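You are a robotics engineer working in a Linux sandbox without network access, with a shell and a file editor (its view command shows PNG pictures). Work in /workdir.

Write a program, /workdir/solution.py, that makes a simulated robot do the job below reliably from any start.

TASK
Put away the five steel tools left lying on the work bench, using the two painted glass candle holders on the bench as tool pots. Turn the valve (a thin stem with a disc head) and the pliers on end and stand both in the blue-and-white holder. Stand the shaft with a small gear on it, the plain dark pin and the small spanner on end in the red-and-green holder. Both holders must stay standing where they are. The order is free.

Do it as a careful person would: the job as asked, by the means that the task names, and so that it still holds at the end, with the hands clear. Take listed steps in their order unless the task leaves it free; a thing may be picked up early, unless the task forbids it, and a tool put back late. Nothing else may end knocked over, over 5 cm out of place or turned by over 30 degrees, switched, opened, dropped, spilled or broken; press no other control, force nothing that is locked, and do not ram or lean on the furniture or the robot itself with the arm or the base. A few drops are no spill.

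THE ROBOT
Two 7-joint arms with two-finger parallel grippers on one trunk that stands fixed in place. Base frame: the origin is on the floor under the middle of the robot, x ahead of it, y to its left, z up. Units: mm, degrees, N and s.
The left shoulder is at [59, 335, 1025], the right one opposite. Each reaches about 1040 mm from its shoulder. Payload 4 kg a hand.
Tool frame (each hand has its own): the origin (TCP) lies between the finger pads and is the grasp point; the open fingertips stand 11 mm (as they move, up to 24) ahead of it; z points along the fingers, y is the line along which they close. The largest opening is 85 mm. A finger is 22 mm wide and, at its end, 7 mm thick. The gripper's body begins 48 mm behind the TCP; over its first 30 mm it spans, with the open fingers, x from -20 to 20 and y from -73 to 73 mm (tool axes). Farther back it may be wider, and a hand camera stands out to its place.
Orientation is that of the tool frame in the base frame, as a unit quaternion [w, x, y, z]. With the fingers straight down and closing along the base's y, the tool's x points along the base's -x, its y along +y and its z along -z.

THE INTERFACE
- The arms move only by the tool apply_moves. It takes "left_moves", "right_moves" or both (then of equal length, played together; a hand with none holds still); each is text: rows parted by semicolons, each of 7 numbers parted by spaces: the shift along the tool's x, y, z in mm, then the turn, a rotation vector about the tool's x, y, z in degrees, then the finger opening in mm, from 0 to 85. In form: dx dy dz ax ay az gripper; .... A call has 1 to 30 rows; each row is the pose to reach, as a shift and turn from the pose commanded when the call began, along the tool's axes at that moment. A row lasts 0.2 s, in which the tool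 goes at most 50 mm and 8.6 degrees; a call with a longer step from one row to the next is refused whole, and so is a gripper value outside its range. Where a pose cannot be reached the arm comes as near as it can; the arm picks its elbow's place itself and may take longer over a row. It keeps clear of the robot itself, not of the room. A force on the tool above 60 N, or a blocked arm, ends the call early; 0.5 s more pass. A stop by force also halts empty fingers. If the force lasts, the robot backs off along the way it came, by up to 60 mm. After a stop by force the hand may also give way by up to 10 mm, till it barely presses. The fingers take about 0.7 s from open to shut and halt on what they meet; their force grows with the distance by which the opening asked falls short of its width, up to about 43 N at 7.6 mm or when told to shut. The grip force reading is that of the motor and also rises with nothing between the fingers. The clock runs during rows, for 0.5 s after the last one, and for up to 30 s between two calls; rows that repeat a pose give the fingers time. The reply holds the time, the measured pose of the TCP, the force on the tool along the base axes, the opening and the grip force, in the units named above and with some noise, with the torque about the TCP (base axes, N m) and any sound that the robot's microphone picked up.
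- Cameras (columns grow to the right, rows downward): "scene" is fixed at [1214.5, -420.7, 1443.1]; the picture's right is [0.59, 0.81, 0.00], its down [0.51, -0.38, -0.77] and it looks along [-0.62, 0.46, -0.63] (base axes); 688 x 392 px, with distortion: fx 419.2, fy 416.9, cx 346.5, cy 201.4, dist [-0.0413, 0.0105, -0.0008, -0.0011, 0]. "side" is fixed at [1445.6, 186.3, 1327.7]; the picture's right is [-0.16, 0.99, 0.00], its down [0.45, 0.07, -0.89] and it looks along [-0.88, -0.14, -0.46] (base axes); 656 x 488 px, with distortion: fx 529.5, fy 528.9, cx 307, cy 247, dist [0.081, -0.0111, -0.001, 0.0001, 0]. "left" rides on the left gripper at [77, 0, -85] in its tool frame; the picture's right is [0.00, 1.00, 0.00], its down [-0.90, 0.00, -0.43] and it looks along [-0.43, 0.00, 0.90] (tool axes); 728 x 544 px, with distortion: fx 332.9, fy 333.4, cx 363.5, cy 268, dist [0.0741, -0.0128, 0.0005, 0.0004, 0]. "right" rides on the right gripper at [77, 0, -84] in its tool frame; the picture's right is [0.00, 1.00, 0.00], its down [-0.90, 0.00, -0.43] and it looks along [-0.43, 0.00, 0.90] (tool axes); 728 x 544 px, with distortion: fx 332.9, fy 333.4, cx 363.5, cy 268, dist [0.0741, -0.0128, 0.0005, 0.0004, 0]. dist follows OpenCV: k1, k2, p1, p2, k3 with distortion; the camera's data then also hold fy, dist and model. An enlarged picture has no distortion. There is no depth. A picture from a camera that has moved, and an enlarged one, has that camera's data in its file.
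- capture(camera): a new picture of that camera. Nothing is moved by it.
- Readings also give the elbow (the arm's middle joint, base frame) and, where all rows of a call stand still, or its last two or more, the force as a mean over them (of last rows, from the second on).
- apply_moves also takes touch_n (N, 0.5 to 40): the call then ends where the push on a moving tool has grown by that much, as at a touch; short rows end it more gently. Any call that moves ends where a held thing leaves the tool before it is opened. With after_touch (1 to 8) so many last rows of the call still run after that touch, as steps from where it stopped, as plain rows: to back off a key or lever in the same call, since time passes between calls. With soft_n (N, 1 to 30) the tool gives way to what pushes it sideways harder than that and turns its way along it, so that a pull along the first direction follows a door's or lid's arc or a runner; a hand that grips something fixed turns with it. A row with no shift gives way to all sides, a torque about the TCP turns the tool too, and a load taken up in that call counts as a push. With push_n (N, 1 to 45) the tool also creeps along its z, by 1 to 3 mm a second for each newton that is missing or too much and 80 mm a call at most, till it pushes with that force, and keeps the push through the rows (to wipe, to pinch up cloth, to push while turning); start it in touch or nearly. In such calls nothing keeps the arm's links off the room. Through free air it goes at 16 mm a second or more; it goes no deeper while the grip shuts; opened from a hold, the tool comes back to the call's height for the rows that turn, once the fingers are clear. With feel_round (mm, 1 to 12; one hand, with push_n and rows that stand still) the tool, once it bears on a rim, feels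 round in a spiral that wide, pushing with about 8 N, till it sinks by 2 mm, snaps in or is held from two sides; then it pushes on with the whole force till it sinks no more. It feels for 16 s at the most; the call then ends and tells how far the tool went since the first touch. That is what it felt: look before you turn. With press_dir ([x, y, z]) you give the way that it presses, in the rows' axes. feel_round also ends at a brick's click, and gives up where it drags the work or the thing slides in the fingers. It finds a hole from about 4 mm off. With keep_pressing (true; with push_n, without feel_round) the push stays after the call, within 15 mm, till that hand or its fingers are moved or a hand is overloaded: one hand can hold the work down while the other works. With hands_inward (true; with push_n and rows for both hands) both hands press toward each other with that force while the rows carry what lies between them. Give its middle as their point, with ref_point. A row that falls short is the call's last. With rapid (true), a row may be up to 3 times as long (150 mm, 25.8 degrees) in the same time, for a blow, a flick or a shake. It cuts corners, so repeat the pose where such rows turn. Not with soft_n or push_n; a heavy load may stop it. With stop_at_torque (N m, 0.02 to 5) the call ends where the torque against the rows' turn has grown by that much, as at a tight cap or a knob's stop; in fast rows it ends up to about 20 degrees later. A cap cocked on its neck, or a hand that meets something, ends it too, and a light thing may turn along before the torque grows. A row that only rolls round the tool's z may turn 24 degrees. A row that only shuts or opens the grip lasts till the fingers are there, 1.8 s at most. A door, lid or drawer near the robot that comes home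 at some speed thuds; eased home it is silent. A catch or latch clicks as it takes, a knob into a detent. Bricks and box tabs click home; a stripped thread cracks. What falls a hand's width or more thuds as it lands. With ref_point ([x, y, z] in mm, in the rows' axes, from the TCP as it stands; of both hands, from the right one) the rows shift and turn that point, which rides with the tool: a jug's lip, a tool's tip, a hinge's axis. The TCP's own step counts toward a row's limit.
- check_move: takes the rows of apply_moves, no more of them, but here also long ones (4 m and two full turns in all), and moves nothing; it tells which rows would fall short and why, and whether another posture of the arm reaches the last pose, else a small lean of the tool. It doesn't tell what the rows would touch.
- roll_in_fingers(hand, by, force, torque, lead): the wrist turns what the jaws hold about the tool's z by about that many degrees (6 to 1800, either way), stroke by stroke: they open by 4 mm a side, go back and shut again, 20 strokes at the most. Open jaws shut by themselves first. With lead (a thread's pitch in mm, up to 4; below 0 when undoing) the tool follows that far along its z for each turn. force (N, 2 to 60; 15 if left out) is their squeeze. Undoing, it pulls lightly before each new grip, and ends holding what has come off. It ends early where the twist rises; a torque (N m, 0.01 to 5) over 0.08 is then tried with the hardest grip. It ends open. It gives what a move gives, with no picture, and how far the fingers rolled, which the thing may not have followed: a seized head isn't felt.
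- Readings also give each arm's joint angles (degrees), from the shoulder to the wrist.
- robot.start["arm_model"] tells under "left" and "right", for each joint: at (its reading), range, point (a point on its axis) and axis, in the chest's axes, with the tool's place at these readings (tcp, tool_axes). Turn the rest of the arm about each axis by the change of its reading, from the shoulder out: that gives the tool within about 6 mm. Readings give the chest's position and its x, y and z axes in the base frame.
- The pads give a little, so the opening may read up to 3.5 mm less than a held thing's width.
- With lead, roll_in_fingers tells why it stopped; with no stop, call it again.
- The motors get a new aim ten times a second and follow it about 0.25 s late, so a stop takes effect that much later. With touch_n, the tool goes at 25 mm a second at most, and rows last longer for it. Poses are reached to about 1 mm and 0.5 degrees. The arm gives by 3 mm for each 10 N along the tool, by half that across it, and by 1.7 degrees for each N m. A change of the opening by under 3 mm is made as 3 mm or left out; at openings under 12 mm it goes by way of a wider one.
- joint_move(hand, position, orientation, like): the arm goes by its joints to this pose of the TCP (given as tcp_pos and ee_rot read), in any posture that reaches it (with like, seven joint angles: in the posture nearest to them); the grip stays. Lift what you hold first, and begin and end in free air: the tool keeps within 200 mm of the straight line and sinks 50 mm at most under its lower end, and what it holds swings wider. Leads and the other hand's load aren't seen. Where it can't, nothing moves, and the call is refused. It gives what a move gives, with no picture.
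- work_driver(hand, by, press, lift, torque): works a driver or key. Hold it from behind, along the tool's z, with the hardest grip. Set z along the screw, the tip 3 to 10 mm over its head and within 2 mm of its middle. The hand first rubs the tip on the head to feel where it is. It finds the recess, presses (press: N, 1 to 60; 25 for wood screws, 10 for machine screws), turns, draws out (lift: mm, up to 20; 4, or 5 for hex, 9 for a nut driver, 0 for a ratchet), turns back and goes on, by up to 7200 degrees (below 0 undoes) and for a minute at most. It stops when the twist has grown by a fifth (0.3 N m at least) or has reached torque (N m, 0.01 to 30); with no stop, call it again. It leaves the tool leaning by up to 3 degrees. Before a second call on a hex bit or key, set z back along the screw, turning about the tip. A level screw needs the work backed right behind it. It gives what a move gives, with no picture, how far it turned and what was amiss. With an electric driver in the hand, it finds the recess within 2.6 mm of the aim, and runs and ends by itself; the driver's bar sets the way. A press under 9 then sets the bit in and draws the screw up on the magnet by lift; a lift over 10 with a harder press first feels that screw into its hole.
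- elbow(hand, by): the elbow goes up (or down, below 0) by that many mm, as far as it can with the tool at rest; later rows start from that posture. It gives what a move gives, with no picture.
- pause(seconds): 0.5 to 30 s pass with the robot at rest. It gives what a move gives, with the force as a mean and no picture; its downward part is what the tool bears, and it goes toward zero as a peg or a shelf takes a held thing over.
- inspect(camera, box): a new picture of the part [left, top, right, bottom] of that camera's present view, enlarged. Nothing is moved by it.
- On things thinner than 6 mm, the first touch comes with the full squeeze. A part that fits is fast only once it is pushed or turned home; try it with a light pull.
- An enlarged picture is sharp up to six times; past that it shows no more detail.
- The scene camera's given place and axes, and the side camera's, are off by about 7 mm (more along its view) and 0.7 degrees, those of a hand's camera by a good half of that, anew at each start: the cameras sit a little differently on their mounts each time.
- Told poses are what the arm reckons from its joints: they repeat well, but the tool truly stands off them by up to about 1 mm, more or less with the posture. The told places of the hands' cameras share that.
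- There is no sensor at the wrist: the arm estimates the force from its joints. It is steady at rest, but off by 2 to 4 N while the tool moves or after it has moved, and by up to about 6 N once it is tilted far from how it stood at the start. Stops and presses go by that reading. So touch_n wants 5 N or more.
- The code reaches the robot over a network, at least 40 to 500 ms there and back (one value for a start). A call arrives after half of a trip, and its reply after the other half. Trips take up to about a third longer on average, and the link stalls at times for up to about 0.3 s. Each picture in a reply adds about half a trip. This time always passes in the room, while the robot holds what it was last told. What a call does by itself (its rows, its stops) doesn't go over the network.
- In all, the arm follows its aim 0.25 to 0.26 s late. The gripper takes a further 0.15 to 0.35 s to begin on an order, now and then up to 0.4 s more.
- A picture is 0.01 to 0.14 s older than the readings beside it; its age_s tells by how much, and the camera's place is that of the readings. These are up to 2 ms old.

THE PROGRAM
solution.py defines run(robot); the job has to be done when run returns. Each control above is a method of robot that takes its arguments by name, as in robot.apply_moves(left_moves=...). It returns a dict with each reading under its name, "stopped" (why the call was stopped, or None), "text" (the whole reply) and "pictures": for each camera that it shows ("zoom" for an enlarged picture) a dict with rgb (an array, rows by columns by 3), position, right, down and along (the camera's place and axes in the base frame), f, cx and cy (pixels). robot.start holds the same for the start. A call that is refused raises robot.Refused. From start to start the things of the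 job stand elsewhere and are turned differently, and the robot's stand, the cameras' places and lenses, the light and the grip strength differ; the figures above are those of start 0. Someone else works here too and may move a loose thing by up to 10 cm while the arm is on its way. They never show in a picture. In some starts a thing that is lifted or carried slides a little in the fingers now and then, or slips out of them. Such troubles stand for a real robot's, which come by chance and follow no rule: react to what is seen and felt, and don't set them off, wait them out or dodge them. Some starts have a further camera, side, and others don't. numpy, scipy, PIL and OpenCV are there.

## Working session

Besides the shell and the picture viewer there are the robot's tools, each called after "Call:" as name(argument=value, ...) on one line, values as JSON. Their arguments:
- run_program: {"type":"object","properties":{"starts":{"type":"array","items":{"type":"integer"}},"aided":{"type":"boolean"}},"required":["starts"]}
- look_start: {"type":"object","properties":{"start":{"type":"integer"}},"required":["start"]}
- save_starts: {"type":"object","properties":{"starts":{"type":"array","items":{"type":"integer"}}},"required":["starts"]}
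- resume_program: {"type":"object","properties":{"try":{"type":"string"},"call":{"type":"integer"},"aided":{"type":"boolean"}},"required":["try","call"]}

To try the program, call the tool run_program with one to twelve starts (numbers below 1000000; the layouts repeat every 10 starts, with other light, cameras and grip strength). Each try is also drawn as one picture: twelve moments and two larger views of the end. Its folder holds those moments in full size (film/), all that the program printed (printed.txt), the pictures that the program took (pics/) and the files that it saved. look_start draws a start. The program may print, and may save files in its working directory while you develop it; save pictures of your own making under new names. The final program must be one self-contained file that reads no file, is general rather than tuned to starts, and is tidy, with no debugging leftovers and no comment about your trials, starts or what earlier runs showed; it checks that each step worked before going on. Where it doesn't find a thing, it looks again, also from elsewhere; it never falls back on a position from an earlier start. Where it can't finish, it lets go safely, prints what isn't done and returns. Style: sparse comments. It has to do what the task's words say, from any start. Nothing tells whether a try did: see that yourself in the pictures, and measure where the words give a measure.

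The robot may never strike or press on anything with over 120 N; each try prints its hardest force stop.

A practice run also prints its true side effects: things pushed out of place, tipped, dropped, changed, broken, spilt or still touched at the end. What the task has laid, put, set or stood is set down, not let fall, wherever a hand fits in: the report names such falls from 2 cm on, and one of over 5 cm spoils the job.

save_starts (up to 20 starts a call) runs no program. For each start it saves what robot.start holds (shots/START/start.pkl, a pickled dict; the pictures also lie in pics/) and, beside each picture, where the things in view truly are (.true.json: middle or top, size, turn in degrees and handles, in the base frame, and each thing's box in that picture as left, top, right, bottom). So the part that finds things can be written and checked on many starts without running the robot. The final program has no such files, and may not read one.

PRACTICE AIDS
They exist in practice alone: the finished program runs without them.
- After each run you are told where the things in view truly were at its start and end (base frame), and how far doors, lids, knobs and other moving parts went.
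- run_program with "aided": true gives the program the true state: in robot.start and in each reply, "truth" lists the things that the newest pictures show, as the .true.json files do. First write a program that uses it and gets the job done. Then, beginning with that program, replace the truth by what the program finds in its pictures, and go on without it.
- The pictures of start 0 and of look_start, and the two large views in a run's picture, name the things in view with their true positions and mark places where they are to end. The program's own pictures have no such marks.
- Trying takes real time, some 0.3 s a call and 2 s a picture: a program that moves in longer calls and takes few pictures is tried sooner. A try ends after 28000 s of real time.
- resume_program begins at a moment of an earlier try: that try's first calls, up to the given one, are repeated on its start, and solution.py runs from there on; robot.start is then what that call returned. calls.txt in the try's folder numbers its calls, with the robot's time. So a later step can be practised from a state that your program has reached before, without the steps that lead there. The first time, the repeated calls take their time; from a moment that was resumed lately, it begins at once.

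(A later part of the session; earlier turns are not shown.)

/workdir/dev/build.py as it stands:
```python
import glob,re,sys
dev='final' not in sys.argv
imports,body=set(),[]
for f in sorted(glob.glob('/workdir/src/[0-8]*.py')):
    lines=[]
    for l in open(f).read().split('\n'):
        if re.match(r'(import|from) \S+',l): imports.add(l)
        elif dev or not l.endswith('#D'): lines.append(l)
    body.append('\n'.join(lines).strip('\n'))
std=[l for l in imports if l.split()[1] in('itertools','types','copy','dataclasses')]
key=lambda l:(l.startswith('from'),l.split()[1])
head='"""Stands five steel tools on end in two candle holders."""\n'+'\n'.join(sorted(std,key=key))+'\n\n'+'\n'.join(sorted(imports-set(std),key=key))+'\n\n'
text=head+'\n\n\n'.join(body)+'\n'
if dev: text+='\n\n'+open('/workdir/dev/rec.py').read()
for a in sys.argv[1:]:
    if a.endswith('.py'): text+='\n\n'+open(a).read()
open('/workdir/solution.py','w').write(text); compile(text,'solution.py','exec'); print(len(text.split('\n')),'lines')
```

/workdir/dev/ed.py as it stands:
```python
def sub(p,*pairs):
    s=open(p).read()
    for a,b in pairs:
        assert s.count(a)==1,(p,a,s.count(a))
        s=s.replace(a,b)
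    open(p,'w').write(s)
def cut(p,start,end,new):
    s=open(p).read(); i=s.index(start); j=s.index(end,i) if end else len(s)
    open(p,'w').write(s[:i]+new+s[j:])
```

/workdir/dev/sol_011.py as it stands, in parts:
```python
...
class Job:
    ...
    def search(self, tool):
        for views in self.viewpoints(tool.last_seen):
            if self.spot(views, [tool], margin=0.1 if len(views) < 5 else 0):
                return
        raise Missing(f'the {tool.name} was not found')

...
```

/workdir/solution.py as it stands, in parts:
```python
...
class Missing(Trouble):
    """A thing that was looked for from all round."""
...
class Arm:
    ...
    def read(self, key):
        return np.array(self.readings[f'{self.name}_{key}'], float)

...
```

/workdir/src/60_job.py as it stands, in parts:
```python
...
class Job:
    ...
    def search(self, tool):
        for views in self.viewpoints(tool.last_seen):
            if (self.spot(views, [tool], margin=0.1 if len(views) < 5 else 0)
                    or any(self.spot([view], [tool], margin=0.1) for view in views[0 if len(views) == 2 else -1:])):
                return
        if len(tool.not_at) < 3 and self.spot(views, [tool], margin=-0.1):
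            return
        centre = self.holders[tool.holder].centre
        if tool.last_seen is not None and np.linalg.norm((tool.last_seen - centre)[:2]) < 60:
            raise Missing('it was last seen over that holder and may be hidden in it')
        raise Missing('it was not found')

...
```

```bash
cd /workdir && python3 dev/build.py final && head -30 solution.py && grep -n "#" solution.py && grep -n "open(\|log(\|truth\|stash\|keep(\|draw(\|_S\b" solution.py; python3 -m pyflakes solution.py 2>&1 | head; python3 - <<'E'
import ast,re
s=open('/workdir/solution.py').read(); t=ast.parse(s)
names=[n.name for n in ast.walk(t) if isinstance(n,(ast.FunctionDef,ast.ClassDef))]
print('used once:',[n for n in names if len(re.findall(r'\b%s\b'%n,s))<2 and not n.startswith('__')])
attrs={n.attr for n in ast.walk(t) if isinstance(n,ast.Attribute) and isinstance(n.ctx,ast.Store)}
loads={n.attr for n in ast.walk(t) if isinstance(n,ast.Attribute) and isinstance(n.ctx,ast.Load)}
print('stored only:',attrs-loads)
for f in ast.walk(t):
    if isinstance(f,ast.FunctionDef):
        st={n.id for n in ast.walk(f) if isinstance(n,ast.Name) and isinstance(n.ctx,ast.Store)}|{a.arg for a in f.args.args}
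        ld={n.id for n in ast.walk(f) if isinstance(n,ast.Name) and isinstance(n.ctx,ast.Load)}
        u=st-ld-{'_','self'}
        if u: print(f.name,u)
print(max(len(l) for l in s.split('\n')), s.count('\n'))
E
```

```text
1460 lines
"""Stands five steel tools on end in two candle holders."""
import itertools
from dataclasses import dataclass
from types import SimpleNamespace

import cv2
import numpy as np
from scipy.optimize import least_squares
from scipy.spatial import cKDTree
from scipy.spatial.transform import Rotation as Rot

UP = np.array([0., 0, 1])


def unit(v):
    return v / (np.linalg.norm(v, axis=-1, keepdims=True) + 1e-12)


def heading(degrees):
    a = np.radians(degrees)
    return np.array([np.cos(a), np.sin(a), 0])


def turn(axis, degrees):
    return Rot.from_rotvec(np.multiply.outer(degrees, axis), degrees=True).as_matrix()


def pose(rot, pos):
    T = np.eye(4)
    T[:3, :3], T[:3, 3] = rot, pos
692:            # A stem that sticks out over the bench's edge dips further.
848:        if yaw and width > 20:  # The pads would not square a round head.
1062:# Camera place, azimuth, tilt and roll for the left hand; mirrored for the right.
1262:        self.aim(tool, g)  # In the hand's shadow the tool may not show; the width of the grip tells then.
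449:        shade = np.log(cv2.GaussianBlur(self.rgb.astype(np.float32), (0, 0), 0.6) + 6) - np.log(wood + 6).astype(np.float32)
467:        now, then = (np.log(cv2.GaussianBlur(v.rgb.astype(np.float32), (0, 0), 0.8) + 20) for v in (self, earlier))
473:    grey, seen = view.sample(np.log(view.rgb.mean(-1, dtype=np.float32) + 12), points)
python3.13: No module named pyflakes
used once: []
stored only: set()
148 1459
```

```bash
cd /workdir && cat > /tmp/p.py <<'E'
exec(open('dev/ed.py').read())
sub('src/60_job.py',("Missing('it was last seen over that holder and may be hidden in it')","Missing(f'the {tool.name} was last seen over its holder and may be hidden in it')"),
("Missing('it was not found')","Missing(f'the {tool.name} was not found')"))
E
python3 /tmp/p.py && python3 dev/build.py final && cp solution.py dev/final_b.py && md5sum solution.py && python3 -c "
import importlib.util as u
s=u.spec_from_file_location('s','solution.py'); m=u.module_from_spec(s); s.loader.exec_module(m); print(m.run)" && tail -32 solution.py; rm -rf __pycache__
```

```text
1460 lines
d3d75d6ddf7e112b7d74041f5a898900  solution.py
<function run at 0x7f56121d1580>
            backdrop, _ = self.backdrop(tool, g, holder)
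        self.stand(tool, g, holder, backdrop)


def attempt(step, *arguments):
    """Gives what went wrong, or None."""
    try:
        step(*arguments)
    except (Trouble, ValueError, IndexError, cv2.error) as why:
        print(f'Setback: {why}.')
        return why


def run(robot):
    job = Job(robot)
    if attempt(job.survey) and attempt(job.survey):
        print('Nothing is put away: the bench was not found.')
        return
    troubles = {}
    for tool in job.tools * 2:
        for _ in range(7):
            if tool.stored:
                break
            troubles[tool] = attempt(job.put_away, tool)
            if isinstance(troubles[tool], Missing):
                break
    attempt(job.free_hands)
    for arm in job.arms:
        attempt(job.park, arm)
    for tool in job.tools:
        if not tool.stored:
            print(f'The {tool.name} is not known to be in its holder: {troubles[tool]}.')
```

Call:
run_program(starts=[300,301,302,303,304,305,306,307,308,309])

```text
start 300: the program ran to its end; ended at 447 s after 237 calls; force stops 0; side effects: none; picture: runs/031_start300/film.png
truly, at the start (base frame, mm): engine valve middle [822.0, 153.0, 810.0], turned 32.0 degrees; candle holder top [706.0, 33.0, 806.0], turned 123.0 degrees; pinion shaft middle [714.0, 300.0, 812.0], turned -90.0 degrees; candle holder top [834.0, -175.0, 806.0], turned -142.0 degrees; steel drift pin middle [783.0, -300.0, 805.0], turned -90.0 degrees; old spanner middle [721.0, -200.0, 802.0], turned -90.0 degrees; pair of pliers middle [752.0, 423.0, 804.0], turned -90.0 degrees; painted candle holder middle [706.0, 33.0, 837.0], turned -175.0 degrees
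truly, at the end (base frame, mm): engine valve middle [699.0, 33.0, 860.0], turned -170.0 degrees; candle holder top [707.0, 33.0, 806.0], turned 123.0 degrees; pinion shaft middle [814.0, -175.0, 862.0], turned 81.0 degrees; candle holder top [834.0, -176.0, 806.0], turned -142.0 degrees; steel drift pin middle [855.0, -190.0, 853.0], turned 65.0 degrees; old spanner middle [845.0, -150.0, 855.0], turned 155.0 degrees; pair of pliers middle [733.0, 37.0, 884.0], turned -95.0 degrees
truly, parts that move: pliers handle turns from 0 (shut) to 28 (open) degrees: -0 at the start, -0 to 2.1 on the way, 0 at the end; brown fob key ring turns from -120 (shut) to 120 (open) degrees: -0.1 at the start, -0.1 to -0.1 on the way, -0.1 at the end; brown fob rivet slides from 0 (shut) to 3 (open) mm: 0 at the start, 0 to 0 on the way, 0 at the end; tag drawer slides from 0 (shut) to 320 (open) mm: 0 at the start, 0 to 0 on the way, 0 at the end; burnisher switch turns from 0 (shut) to 60 (open) degrees: 0 at the start, 0 to 0 on the way, 0 at the end; tool drawer slides from 0 (shut) to 320 (open) mm: 0 at the start, 0 to 0 on the way, 0 at the end; burnishing wheel turns from 0 (shut) to 360 (open) degrees: -0 at the start, -0 to -0 on the way, -0 at the end; strap drawer slides from 0 (shut) to 320 (open) mm: 0 at the start, 0 to 0 on the way, 0 at the end
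Setback: the pair of pliers slipped.
Setback: the pair of pliers slipped.

start 301: the program ran to its end; ended at 513 s after 266 calls; force stops 0; side effects: none; picture: runs/031_start301/film.png
truly, at the start (base frame, mm): engine valve middle [822.0, 103.0, 810.0], turned 32.0 degrees; candle holder top [773.0, -92.0, 806.0], turned -179.0 degrees; pinion shaft middle [714.0, 250.0, 812.0], turned -90.0 degrees; candle holder top [846.0, -234.0, 806.0], turned -128.0 degrees; steel drift pin middle [783.0, -350.0, 805.0], turned -90.0 degrees; old spanner middle [721.0, -250.0, 802.0], turned -90.0 degrees; pair of pliers middle [752.0, 373.0, 804.0], turned -90.0 degrees; painted candle holder middle [773.0, -92.0, 837.0], turned -117.0 degrees; painted candle holder middle [846.0, -234.0, 837.0], turned -58.0 degrees
truly, at the end (base frame, mm): engine valve middle [766.0, -92.0, 860.0], turned -171.0 degrees; candle holder top [773.0, -92.0, 806.0], turned -179.0 degrees; pinion shaft middle [826.0, -236.0, 862.0], turned 65.0 degrees; candle holder top [846.0, -234.0, 806.0], turned -128.0 degrees; steel drift pin middle [859.0, -213.0, 853.0], turned 131.0 degrees; old spanner middle [869.0, -250.0, 855.0], turned 53.0 degrees; pair of pliers middle [800.0, -90.0, 884.0], turned -95.0 degrees
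truly, parts that move: pliers handle turns from 0 (shut) to 28 (open) degrees: -0 at the start, -0 to 0.1 on the way, 0 at the end; tag drawer slides from 0 (shut) to 320 (open) mm: 0 at the start, 0 to 0 on the way, 0 at the end; press lever turns from 0 (shut) to 63 (open) degrees: -0 at the start, -0 to -0 on the way, -0 at the end; burnisher switch turns from 0 (shut) to 60 (open) degrees: 0 at the start, 0 to 0 on the way, 0 at the end; burnishing wheel turns from 0 (shut) to 360 (open) degrees: -0 at the start, -0 to -0 on the way, -0 at the end; brown fob key ring turns from -120 (shut) to 120 (open) degrees: -0.1 at the start, -0.1 to -0.1 on the way, -0.1 at the end; strap drawer slides from 0 (shut) to 320 (open) mm: 0 at the start, 0 to 0 on the way, 0 at the end; teal fob key ring turns from -120 (shut) to 120 (open) degrees: -0.1 at the start, -0.1 to -0.1 on the way, -0.1 at the end
Setback: the spanner slipped.
Setback: the pair of pliers slipped.

start 302: the program ran to its end; ended at 441 s after 212 calls; force stops 0; side effects: none; picture: runs/031_start302/film.png
truly, at the start (base frame, mm): engine valve middle [722.0, 104.0, 810.0], turned 32.0 degrees; candle holder top [633.0, -45.0, 806.0], turned -123.0 degrees; pinion shaft middle [614.0, 250.0, 812.0], turned -90.0 degrees; candle holder top [733.0, -266.0, 806.0], turned -125.0 degrees; steel drift pin middle [683.0, -350.0, 805.0], turned -90.0 degrees; old spanner middle [621.0, -250.0, 802.0], turned -90.0 degrees; pair of pliers middle [652.0, 374.0, 804.0], turned -90.0 degrees; painted candle holder middle [633.0, -45.0, 837.0], turned -60.0 degrees; pliers handle middle [638.0, 365.0, 805.0], turned to -0.0 degrees (shut 0.0, open 28.0); care card middle [835.0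, 128.0, 801.0], turned -90.0 degrees; brown fob key ring middle [850.0, 32.0, 803.0], turned to -0.1 degrees (shut -120.0, open 120.0); brown fob rivet middle [850.0, 5.0, 810.0], slid to 0.0 (shut 0.0, open 3.0); painted candle holder middle [733.0, -266.0, 837.0], turned -55.0 degrees; leather key fob middle [850.0, -9.0, 803.0], turned -90.0 degrees
truly, at the end (base frame, mm): engine valve middle [625.0, -45.0, 860.0], turned -172.0 degrees; candle holder top [633.0, -45.0, 806.0], turned -123.0 degrees; pinion shaft middle [713.0, -268.0, 862.0], turned 95.0 degrees; candle holder top [733.0, -266.0, 806.0], turned -125.0 degrees; steel drift pin middle [748.0, -245.0, 853.0], turned 129.0 degrees; old spanner middle [757.0, -279.0, 855.0], turned 57.0 degrees; pair of pliers middle [657.0, -55.0, 884.0], turned 75.0 degrees; painted candle holder middle [733.0, -266.0, 837.0], turned -55.0 degrees; pliers handle middle [660.0, -47.0, 898.0], turned to 0.2 degrees (shut 0.0, open 28.0)
truly, parts that move: pliers handle turns from 0 (shut) to 28 (open) degrees: -0 at the start, -0 to 0.2 on the way, 0.2 at the end; brown fob key ring turns from -120 (shut) to 120 (open) degrees: -0.1 at the start, -0.1 to -0.1 on the way, -0.1 at the end; brown fob rivet slides from 0 (shut) to 3 (open) mm: 0 at the start, 0 to 0 on the way, 0 at the end; press lever turns from 0 (shut) to 63 (open) degrees: -0 at the start, -0 to -0 on the way, -0 at the end; burnishing wheel turns from 0 (shut) to 360 (open) degrees: -0 at the start, -0 to -0 on the way, -0 at the end; burnisher switch turns from 0 (shut) to 60 (open) degrees: 0 at the start, 0 to 0 on the way, 0 at the end; press ram slides from 0 (shut) to 30 (open) mm: 0 at the start, 0 to 0 on the way, 0 at the end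; strap drawer slides from 0 (shut) to 320 (open) mm: 0 at the start, 0 to 0 on the way, 0 at the end

start 303: the program ran to its end; ended at 453 s after 202 calls; force stops 0; side effects: none; picture: runs/031_start303/film.png
truly, at the start (base frame, mm): engine valve middle [772.0, 154.0, 810.0], turned 32.0 degrees; candle holder top [642.0, 28.0, 806.0], turned -87.0 degrees; pinion shaft middle [664.0, 300.0, 812.0], turned -90.0 degrees; candle holder top [794.0, -161.0, 806.0], turned 53.0 degrees; steel drift pin middle [733.0, -300.0, 805.0], turned -90.0 degrees; old spanner middle [671.0, -200.0, 802.0], turned -90.0 degrees; pair of pliers middle [702.0, 423.0, 804.0], turned -90.0 degrees; painted candle holder middle [642.0, 28.0, 837.0], turned -25.0 degrees; painted candle holder middle [794.0, -161.0, 837.0], turned 122.0 degrees
truly, at the end (base frame, mm): engine valve middle [634.0, 30.0, 860.0], turned -172.0 degrees; candle holder top [642.0, 28.0, 806.0], turned -87.0 degrees; pinion shaft middle [773.0, -167.0, 862.0], turned 93.0 degrees; candle holder top [792.0, -162.0, 806.0], turned 50.0 degrees; steel drift pin middle [810.0, -143.0, 853.0], turned 131.0 degrees; old spanner middle [814.0, -177.0, 855.0], turned 52.0 degrees; pair of pliers middle [666.0, 17.0, 884.0], turned 75.0 degrees
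truly, parts that move: pliers handle turns from 0 (shut) to 28 (open) degrees: -0 at the start, -0 to 0.1 on the way, 0.1 at the end; brown fob key ring turns from -120 (shut) to 120 (open) degrees: -0.1 at the start, -0.1 to -0.1 on the way, -0.1 at the end; burnisher switch turns from 0 (shut) to 60 (open) degrees: 0 at the start, 0 to 0 on the way, 0 at the end; press lever turns from 0 (shut) to 63 (open) degrees: -0 at the start, -0 to -0 on the way, -0 at the end; strap drawer slides from 0 (shut) to 320 (open) mm: 0 at the start, 0 to 0 on the way, 0 at the end; teal fob key ring turns from -120 (shut) to 120 (open) degrees: -0.1 at the start, -0.1 to -0.1 on the way, -0.1 at the end; brown fob rivet slides from 0 (shut) to 3 (open) mm: 0 at the start, 0 to 0 on the way, 0 at the end; burnishing wheel turns from 0 (shut) to 360 (open) degrees: -0 at the start, -0 to -0 on the way, -0 at the end

start 304: the program ran to its end; ended at 380 s after 204 calls; force stops 0; side effects: none; picture: runs/031_start304/film.png
truly, at the start (base frame, mm): engine valve middle [772.0, 104.0, 810.0], turned 32.0 degrees; candle holder top [634.0, -25.0, 806.0], turned 169.0 degrees; pinion shaft middle [664.0, 250.0, 812.0], turned -90.0 degrees; candle holder top [797.0, -91.0, 806.0], turned -87.0 degrees; steel drift pin middle [733.0, -350.0, 805.0], turned -90.0 degrees; old spanner middle [671.0, -250.0, 802.0], turned -90.0 degrees; pair of pliers middle [702.0, 374.0, 804.0], turned -90.0 degrees; painted candle holder middle [634.0, -25.0, 837.0], turned -129.0 degrees; painted candle holder middle [797.0, -91.0, 837.0], turned -17.0 degrees
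truly, at the end (base frame, mm): engine valve middle [627.0, -26.0, 860.0], turned -170.0 degrees; candle holder top [634.0, -26.0, 806.0], turned 171.0 degrees; pinion shaft middle [777.0, -93.0, 862.0], turned 95.0 degrees; candle holder top [797.0, -92.0, 806.0], turned -86.0 degrees; steel drift pin middle [817.0, -105.0, 853.0], turned 69.0 degrees; old spanner middle [808.0, -66.0, 855.0], turned 156.0 degrees; pair of pliers middle [658.0, -38.0, 884.0], turned 75.0 degrees
truly, parts that move: pliers handle turns from 0 (shut) to 28 (open) degrees: -0 at the start, -0 to -0 on the way, 0 at the end; tag drawer slides from 0 (shut) to 320 (open) mm: 0 at the start, 0 to 0 on the way, 0 at the end; brown fob key ring turns from -120 (shut) to 120 (open) degrees: -0.1 at the start, -0.1 to -0.1 on the way, -0.1 at the end; press lever turns from 0 (shut) to 63 (open) degrees: -0 at the start, -0 to -0 on the way, -0 at the end; burnishing wheel turns from 0 (shut) to 360 (open) degrees: -0 at the start, -0 to -0 on the way, -0 at the end; burnisher switch turns from 0 (shut) to 60 (open) degrees: 0 at the start, 0 to 0 on the way, 0 at the end; brown fob rivet slides from 0 (shut) to 3 (open) mm: 0 at the start, 0 to 0 on the way, 0 at the end; teal fob key ring turns from -120 (shut) to 120 (open) degrees: -0.1 at the start, -0.1 to -0.1 on the way, -0.1 at the end

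start 305: the program ran to its end; ended at 555 s after 271 calls; force stops 0; side effects: none; picture: runs/031_start305/film.png
truly, at the start (base frame, mm): engine valve middle [772.0, 54.0, 810.0], turned 32.0 degrees; candle holder top [622.0, -62.0, 806.0], turned -175.0 degrees; pinion shaft middle [664.0, 200.0, 812.0], turned -90.0 degrees; candle holder top [764.0, -126.0, 806.0], turned 98.0 degrees; steel drift pin middle [733.0, -400.0, 805.0], turned -90.0 degrees; old spanner middle [671.0, -300.0, 802.0], turned -90.0 degrees; pair of pliers middle [702.0, 323.0, 804.0], turned -90.0 degrees; painted candle holder middle [622.0, -62.0, 837.0], turned -113.0 degrees; pliers handle middle [688.0, 315.0, 805.0], turned to -0.0 degrees (shut 0.0, open 28.0); painted candle holder middle [764.0, -126.0, 837.0], turned 167.0 degrees; care card middle [885.0, 78.0, 801.0], turned -90.0 degrees
truly, at the end (base frame, mm): engine valve middle [616.0, -62.0, 860.0], turned -172.0 degrees; candle holder top [622.0, -62.0, 806.0], turned -175.0 degrees; pinion shaft middle [744.0, -128.0, 862.0], turned -3.0 degrees; candle holder top [764.0, -126.0, 806.0], turned 98.0 degrees; steel drift pin middle [789.0, -133.0, 853.0], turned 80.0 degrees; old spanner middle [776.0, -101.0, 855.0], turned 156.0 degrees; pair of pliers middle [646.0, -73.0, 884.0], turned 75.0 degrees; pliers handle middle [648.0, -65.0, 898.0], turned to 0.0 degrees (shut 0.0, open 28.0)
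truly, parts that move: pliers handle turns from 0 (shut) to 28 (open) degrees: -0 at the start, -0 to -0 on the way, 0 at the end; tag drawer slides from 0 (shut) to 320 (open) mm: 0 at the start, 0 to 0 on the way, 0 at the end; press lever turns from 0 (shut) to 63 (open) degrees: -0 at the start, -0 to -0 on the way, -0 at the end; burnishing wheel turns from 0 (shut) to 360 (open) degrees: -0 at the start, -0 to -0 on the way, -0 at the end; brown fob key ring turns from -120 (shut) to 120 (open) degrees: -0.1 at the start, -0.1 to -0.1 on the way, -0.1 at the end; teal fob key ring turns from -120 (shut) to 120 (open) degrees: -0.1 at the start, -0.1 to -0.1 on the way, -0.1 at the end; strap drawer slides from 0 (shut) to 320 (open) mm: 0 at the start, 0 to 0 on the way, 0 at the end; brown fob rivet slides from 0 (shut) to 3 (open) mm: 0 at the start, 0 to 0 on the way, 0 at the end
Setback: the gear shaft is not where it was.
Setback: the gear shaft is gone from its place.
Setback: the gear shaft slipped.
Setback: the valve slipped.

start 306: the program ran to its end; ended at 886 s after 423 calls; force stops 0; side effects: none; picture: runs/031_start306/film.png
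truly, at the start (base frame, mm): engine valve middle [772.0, 104.0, 810.0], turned 32.0 degrees; candle holder top [676.0, 6.0, 806.0], turned -136.0 degrees; pinion shaft middle [664.0, 250.0, 812.0], turned -90.0 degrees; candle holder top [770.0, -137.0, 806.0], turned 39.0 degrees; steel drift pin middle [733.0, -350.0, 805.0], turned -90.0 degrees; old spanner middle [671.0, -250.0, 802.0], turned -90.0 degrees; pair of pliers middle [702.0, 374.0, 804.0], turned -90.0 degrees; painted candle holder middle [676.0, 6.0, 837.0], turned -74.0 degrees; pliers handle middle [688.0, 365.0, 805.0], turned to -0.0 degrees (shut 0.0, open 28.0); care card middle [885.0, 128.0, 801.0], turned -90.0 degrees
truly, at the end (base frame, mm): engine valve middle [669.0, 5.0, 860.0], turned 20.0 degrees; candle holder top [676.0, 6.0, 806.0], turned -136.0 degrees; pinion shaft middle [750.0, -137.0, 862.0], turned 27.0 degrees; candle holder top [770.0, -138.0, 806.0], turned 38.0 degrees; steel drift pin middle [778.0, -113.0, 853.0], turned 148.0 degrees; old spanner middle [768.0, -165.0, 855.0], turned 166.0 degrees; pair of pliers middle [702.0, 0.0, 884.0], turned 85.0 degrees
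truly, parts that move: pliers handle turns from 0 (shut) to 28 (open) degrees: -0 at the start, -0 to 0.2 on the way, 0.2 at the end; tag drawer slides from 0 (shut) to 320 (open) mm: 0 at the start, 0 to 0 on the way, 0 at the end; brown fob key ring turns from -120 (shut) to 120 (open) degrees: -0.1 at the start, -0.1 to -0.1 on the way, -0.1 at the end; press lever turns from 0 (shut) to 63 (open) degrees: -0 at the start, -0 to -0 on the way, -0 at the end; burnishing wheel turns from 0 (shut) to 360 (open) degrees: -0 at the start, -0 to -0 on the way, -0 at the end; burnisher switch turns from 0 (shut) to 60 (open) degrees: 0 at the start, 0 to 0 on the way, 0 at the end; brown fob rivet slides from 0 (shut) to 3 (open) mm: 0 at the start, 0 to 0 on the way, 0 at the end; teal fob key ring turns from -120 (shut) to 120 (open) degrees: -0.1 at the start, -0.1 to -0.1 on the way, -0.1 at the end
Setback: the fingers did not come down on the bench.
Setback: the fingers did not come down on the bench.
Setback: the fingers did not come down on the bench.
Setback: the fingers did not come down on the bench.
Setback: the fingers did not come down on the bench.
Setback: the fingers did not come down on the bench.
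Setback: the fingers did not come down on the bench.
Setback: the fingers did not come down on the bench.
Setback: the fingers did not come down on the bench.
Setback: the fingers did not come down on the bench.
Setback: the gear shaft slipped.
Setback: the gear shaft slipped.
Setback: the valve slipped.
Setback: the pair of pliers slipped.

start 307: the program ran to its end; ended at 484 s after 213 calls; force stops 0; side effects: none; picture: runs/031_start307/film.png
truly, at the start (base frame, mm): engine valve middle [722.0, 54.0, 810.0], turned 32.0 degrees; candle holder top [721.0, -152.0, 806.0], turned -88.0 degrees; pinion shaft middle [614.0, 200.0, 812.0], turned -90.0 degrees; candle holder top [750.0, -298.0, 806.0], turned 32.0 degrees; steel drift pin middle [683.0, -400.0, 805.0], turned -90.0 degrees; old spanner middle [621.0, -300.0, 802.0], turned -90.0 degrees; pair of pliers middle [652.0, 323.0, 804.0], turned -90.0 degrees; pliers handle middle [638.0, 315.0, 805.0], turned to -0.0 degrees (shut 0.0, open 28.0); painted candle holder middle [721.0, -152.0, 837.0], turned -26.0 degrees
truly, at the end (base frame, mm): engine valve middle [714.0, -152.0, 860.0], turned -172.0 degrees; candle holder top [721.0, -152.0, 806.0], turned -88.0 degrees; pinion shaft middle [730.0, -298.0, 862.0], turned 96.0 degrees; candle holder top [750.0, -298.0, 806.0], turned 32.0 degrees; steel drift pin middle [765.0, -278.0, 853.0], turned 129.0 degrees; old spanner middle [773.0, -312.0, 855.0], turned 54.0 degrees; pair of pliers middle [744.0, -164.0, 884.0], turned 74.0 degrees; painted candle holder middle [750.0, -298.0, 837.0], turned 101.0 degrees; pliers handle middle [746.0, -156.0, 898.0], turned to 0.0 degrees (shut 0.0, open 28.0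); painted candle holder middle [721.0, -152.0, 837.0], turned -26.0 degrees
truly, parts that move: pliers handle turns from 0 (shut) to 28 (open) degrees: -0 at the start, -0 to -0 on the way, 0 at the end; tag drawer slides from 0 (shut) to 320 (open) mm: 0 at the start, 0 to 0 on the way, 0 at the end; press lever turns from 0 (shut) to 63 (open) degrees: -0 at the start, -0 to -0 on the way, -0 at the end; burnishing wheel turns from 0 (shut) to 360 (open) degrees: -0 at the start, -0 to -0 on the way, -0 at the end; press ram slides from 0 (shut) to 30 (open) mm: 0 at the start, 0 to 0 on the way, 0 at the end; brown fob key ring turns from -120 (shut) to 120 (open) degrees: -0.1 at the start, -0.1 to -0.1 on the way, -0.1 at the end; brown fob rivet slides from 0 (shut) to 3 (open) mm: 0 at the start, 0 to 0 on the way, 0 at the end; teal fob key ring turns from -120 (shut) to 120 (open) degrees: -0.1 at the start, -0.1 to -0.1 on the way, -0.1 at the end

start 308: the program ran to its end; ended at 468 s after 218 calls; force stops 0; side effects: none; picture: runs/031_start308/film.png
truly, at the start (base frame, mm): engine valve middle [772.0, 104.0, 810.0], turned 32.0 degrees; candle holder top [687.0, -41.0, 806.0], turned -112.0 degrees; pinion shaft middle [664.0, 250.0, 812.0], turned -90.0 degrees; candle holder top [793.0, -247.0, 806.0], turned 108.0 degrees; steel drift pin middle [733.0, -350.0, 805.0], turned -90.0 degrees; old spanner middle [671.0, -250.0, 802.0], turned -90.0 degrees; pair of pliers middle [702.0, 373.0, 804.0], turned -90.0 degrees; painted candle holder middle [687.0, -41.0, 837.0], turned -49.0 degrees; painted candle holder middle [793.0, -247.0, 837.0], turned 178.0 degrees; pliers handle middle [688.0, 365.0,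 805.0], turned to -0.0 degrees (shut 0.0, open 28.0)
truly, at the end (base frame, mm): engine valve middle [678.0, -39.0, 860.0], turned -171.0 degrees; candle holder top [687.0, -42.0, 806.0], turned -110.0 degrees; pinion shaft middle [772.0, -247.0, 862.0], turned 94.0 degrees; candle holder top [793.0, -247.0, 806.0], turned 108.0 degrees; steel drift pin middle [816.0, -257.0, 853.0], turned 85.0 degrees; old spanner middle [805.0, -223.0, 855.0], turned 155.0 degrees; pair of pliers middle [711.0, -54.0, 884.0], turned 75.0 degrees; painted candle holder middle [793.0, -247.0, 837.0], turned 178.0 degrees
truly, parts that move: pliers handle turns from 0 (shut) to 28 (open) degrees: -0 at the start, -0 to 0.1 on the way, 0.1 at the end; tag drawer slides from 0 (shut) to 320 (open) mm: 0 at the start, 0 to 0 on the way, 0 at the end; brown fob key ring turns from -120 (shut) to 120 (open) degrees: -0.1 at the start, -0.1 to -0.1 on the way, -0.1 at the end; press lever turns from 0 (shut) to 63 (open) degrees: -0 at the start, -0 to -0 on the way, -0 at the end; burnishing wheel turns from 0 (shut) to 360 (open) degrees: -0 at the start, -0 to -0 on the way, -0 at the end; burnisher switch turns from 0 (shut) to 60 (open) degrees: 0 at the start, 0 to 0 on the way, 0 at the end; brown fob rivet slides from 0 (shut) to 3 (open) mm: 0 at the start, 0 to 0 on the way, 0 at the end; teal fob key ring turns from -120 (shut) to 120 (open) degrees: -0.1 at the start, -0.1 to -0.1 on the way, -0.1 at the end
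Setback: the spanner is not where it was.

start 309: the program ran to its end; ended at 414 s after 210 calls; force stops 0; side effects: none; picture: runs/031_start309/film.png
truly, at the start (base frame, mm): engine valve middle [772.0, 154.0, 810.0], turned 32.0 degrees; candle holder top [658.0, 59.0, 806.0], turned 27.0 degrees; pinion shaft middle [664.0, 300.0, 812.0], turned -90.0 degrees; candle holder top [781.0, -92.0, 806.0], turned 146.0 degrees; steel drift pin middle [733.0, -300.0, 805.0], turned -90.0 degrees; old spanner middle [671.0, -200.0, 802.0], turned -90.0 degrees; pair of pliers middle [702.0, 423.0, 804.0], turned -90.0 degrees; painted candle holder middle [658.0, 59.0, 837.0], turned 89.0 degrees; painted candle holder middle [781.0, -92.0, 837.0], turned -144.0 degrees; corded bracelet middle [900.0, -140.0, 808.0], turned -90.0 degrees
truly, at the end (base frame, mm): engine valve middle [651.0, 61.0, 860.0], turned -172.0 degrees; candle holder top [659.0, 59.0, 806.0], turned 27.0 degrees; pinion shaft middle [760.0, -91.0, 862.0], turned -64.0 degrees; candle holder top [781.0, -92.0, 806.0], turned 146.0 degrees; steel drift pin middle [795.0, -71.0, 853.0], turned 130.0 degrees; old spanner middle [804.0, -105.0, 855.0], turned 55.0 degrees; pair of pliers middle [685.0, 53.0, 884.0], turned 85.0 degrees; pliers handle middle [686.0, 62.0, 898.0], turned to 0.2 degrees (shut 0.0, open 28.0)
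truly, parts that move: pliers handle turns from 0 (shut) to 28 (open) degrees: -0 at the start, -0 to 0.2 on the way, 0.2 at the end; brown fob key ring turns from -120 (shut) to 120 (open) degrees: -0.1 at the start, -0.1 to -0.1 on the way, -0.1 at the end; brown fob rivet slides from 0 (shut) to 3 (open) mm: 0 at the start, 0 to 0 on the way, 0 at the end; burnisher switch turns from 0 (shut) to 60 (open) degrees: 0 at the start, 0 to 0 on the way, 0 at the end; press lever turns from 0 (shut) to 63 (open) degrees: -0 at the start, -0 to -0 on the way, -0 at the end; strap drawer slides from 0 (shut) to 320 (open) mm: 0 at the start, 0 to 0 on the way, 0 at the end; teal fob rivet slides from 0 (shut) to 3 (open) mm: 0 at the start, 0 to 0 on the way, 0 at the end; teal fob key ring turns from -120 (shut) to 120 (open) degrees: -0.1 at the start, -0.1 to -0.1 on the way, -0.1 at the end
Setback: the gear shaft is not where it was.
```

```bash
cd /workdir; md5sum solution.py dev/final_b.py; ls runs | tail -12; ls runs/031_start306; cat runs/031_start306/printed.txt; wc -l solution.py
```

```text
d3d75d6ddf7e112b7d74041f5a898900  solution.py
d3d75d6ddf7e112b7d74041f5a898900  dev/final_b.py
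029_start170
030_start173
031_start300
031_start301
031_start302
031_start303
031_start304
031_start305
031_start306
031_start307
031_start308
031_start309
calls.txt
film
film.png
pics
printed.txt
solution.py
Setback: the fingers did not come down on the bench.
Setback: the fingers did not come down on the bench.
Setback: the fingers did not come down on the bench.
Setback: the fingers did not come down on the bench.
Setback: the fingers did not come down on the bench.
Setback: the fingers did not come down on the bench.
Setback: the fingers did not come down on the bench.
Setback: the fingers did not come down on the bench.
Setback: the fingers did not come down on the bench.
Setback: the fingers did not come down on the bench.
Setback: the gear shaft slipped.
Setback: the gear shaft slipped.
Setback: the valve slipped.
Setback: the pair of pliers slipped.
1459 solution.py
```

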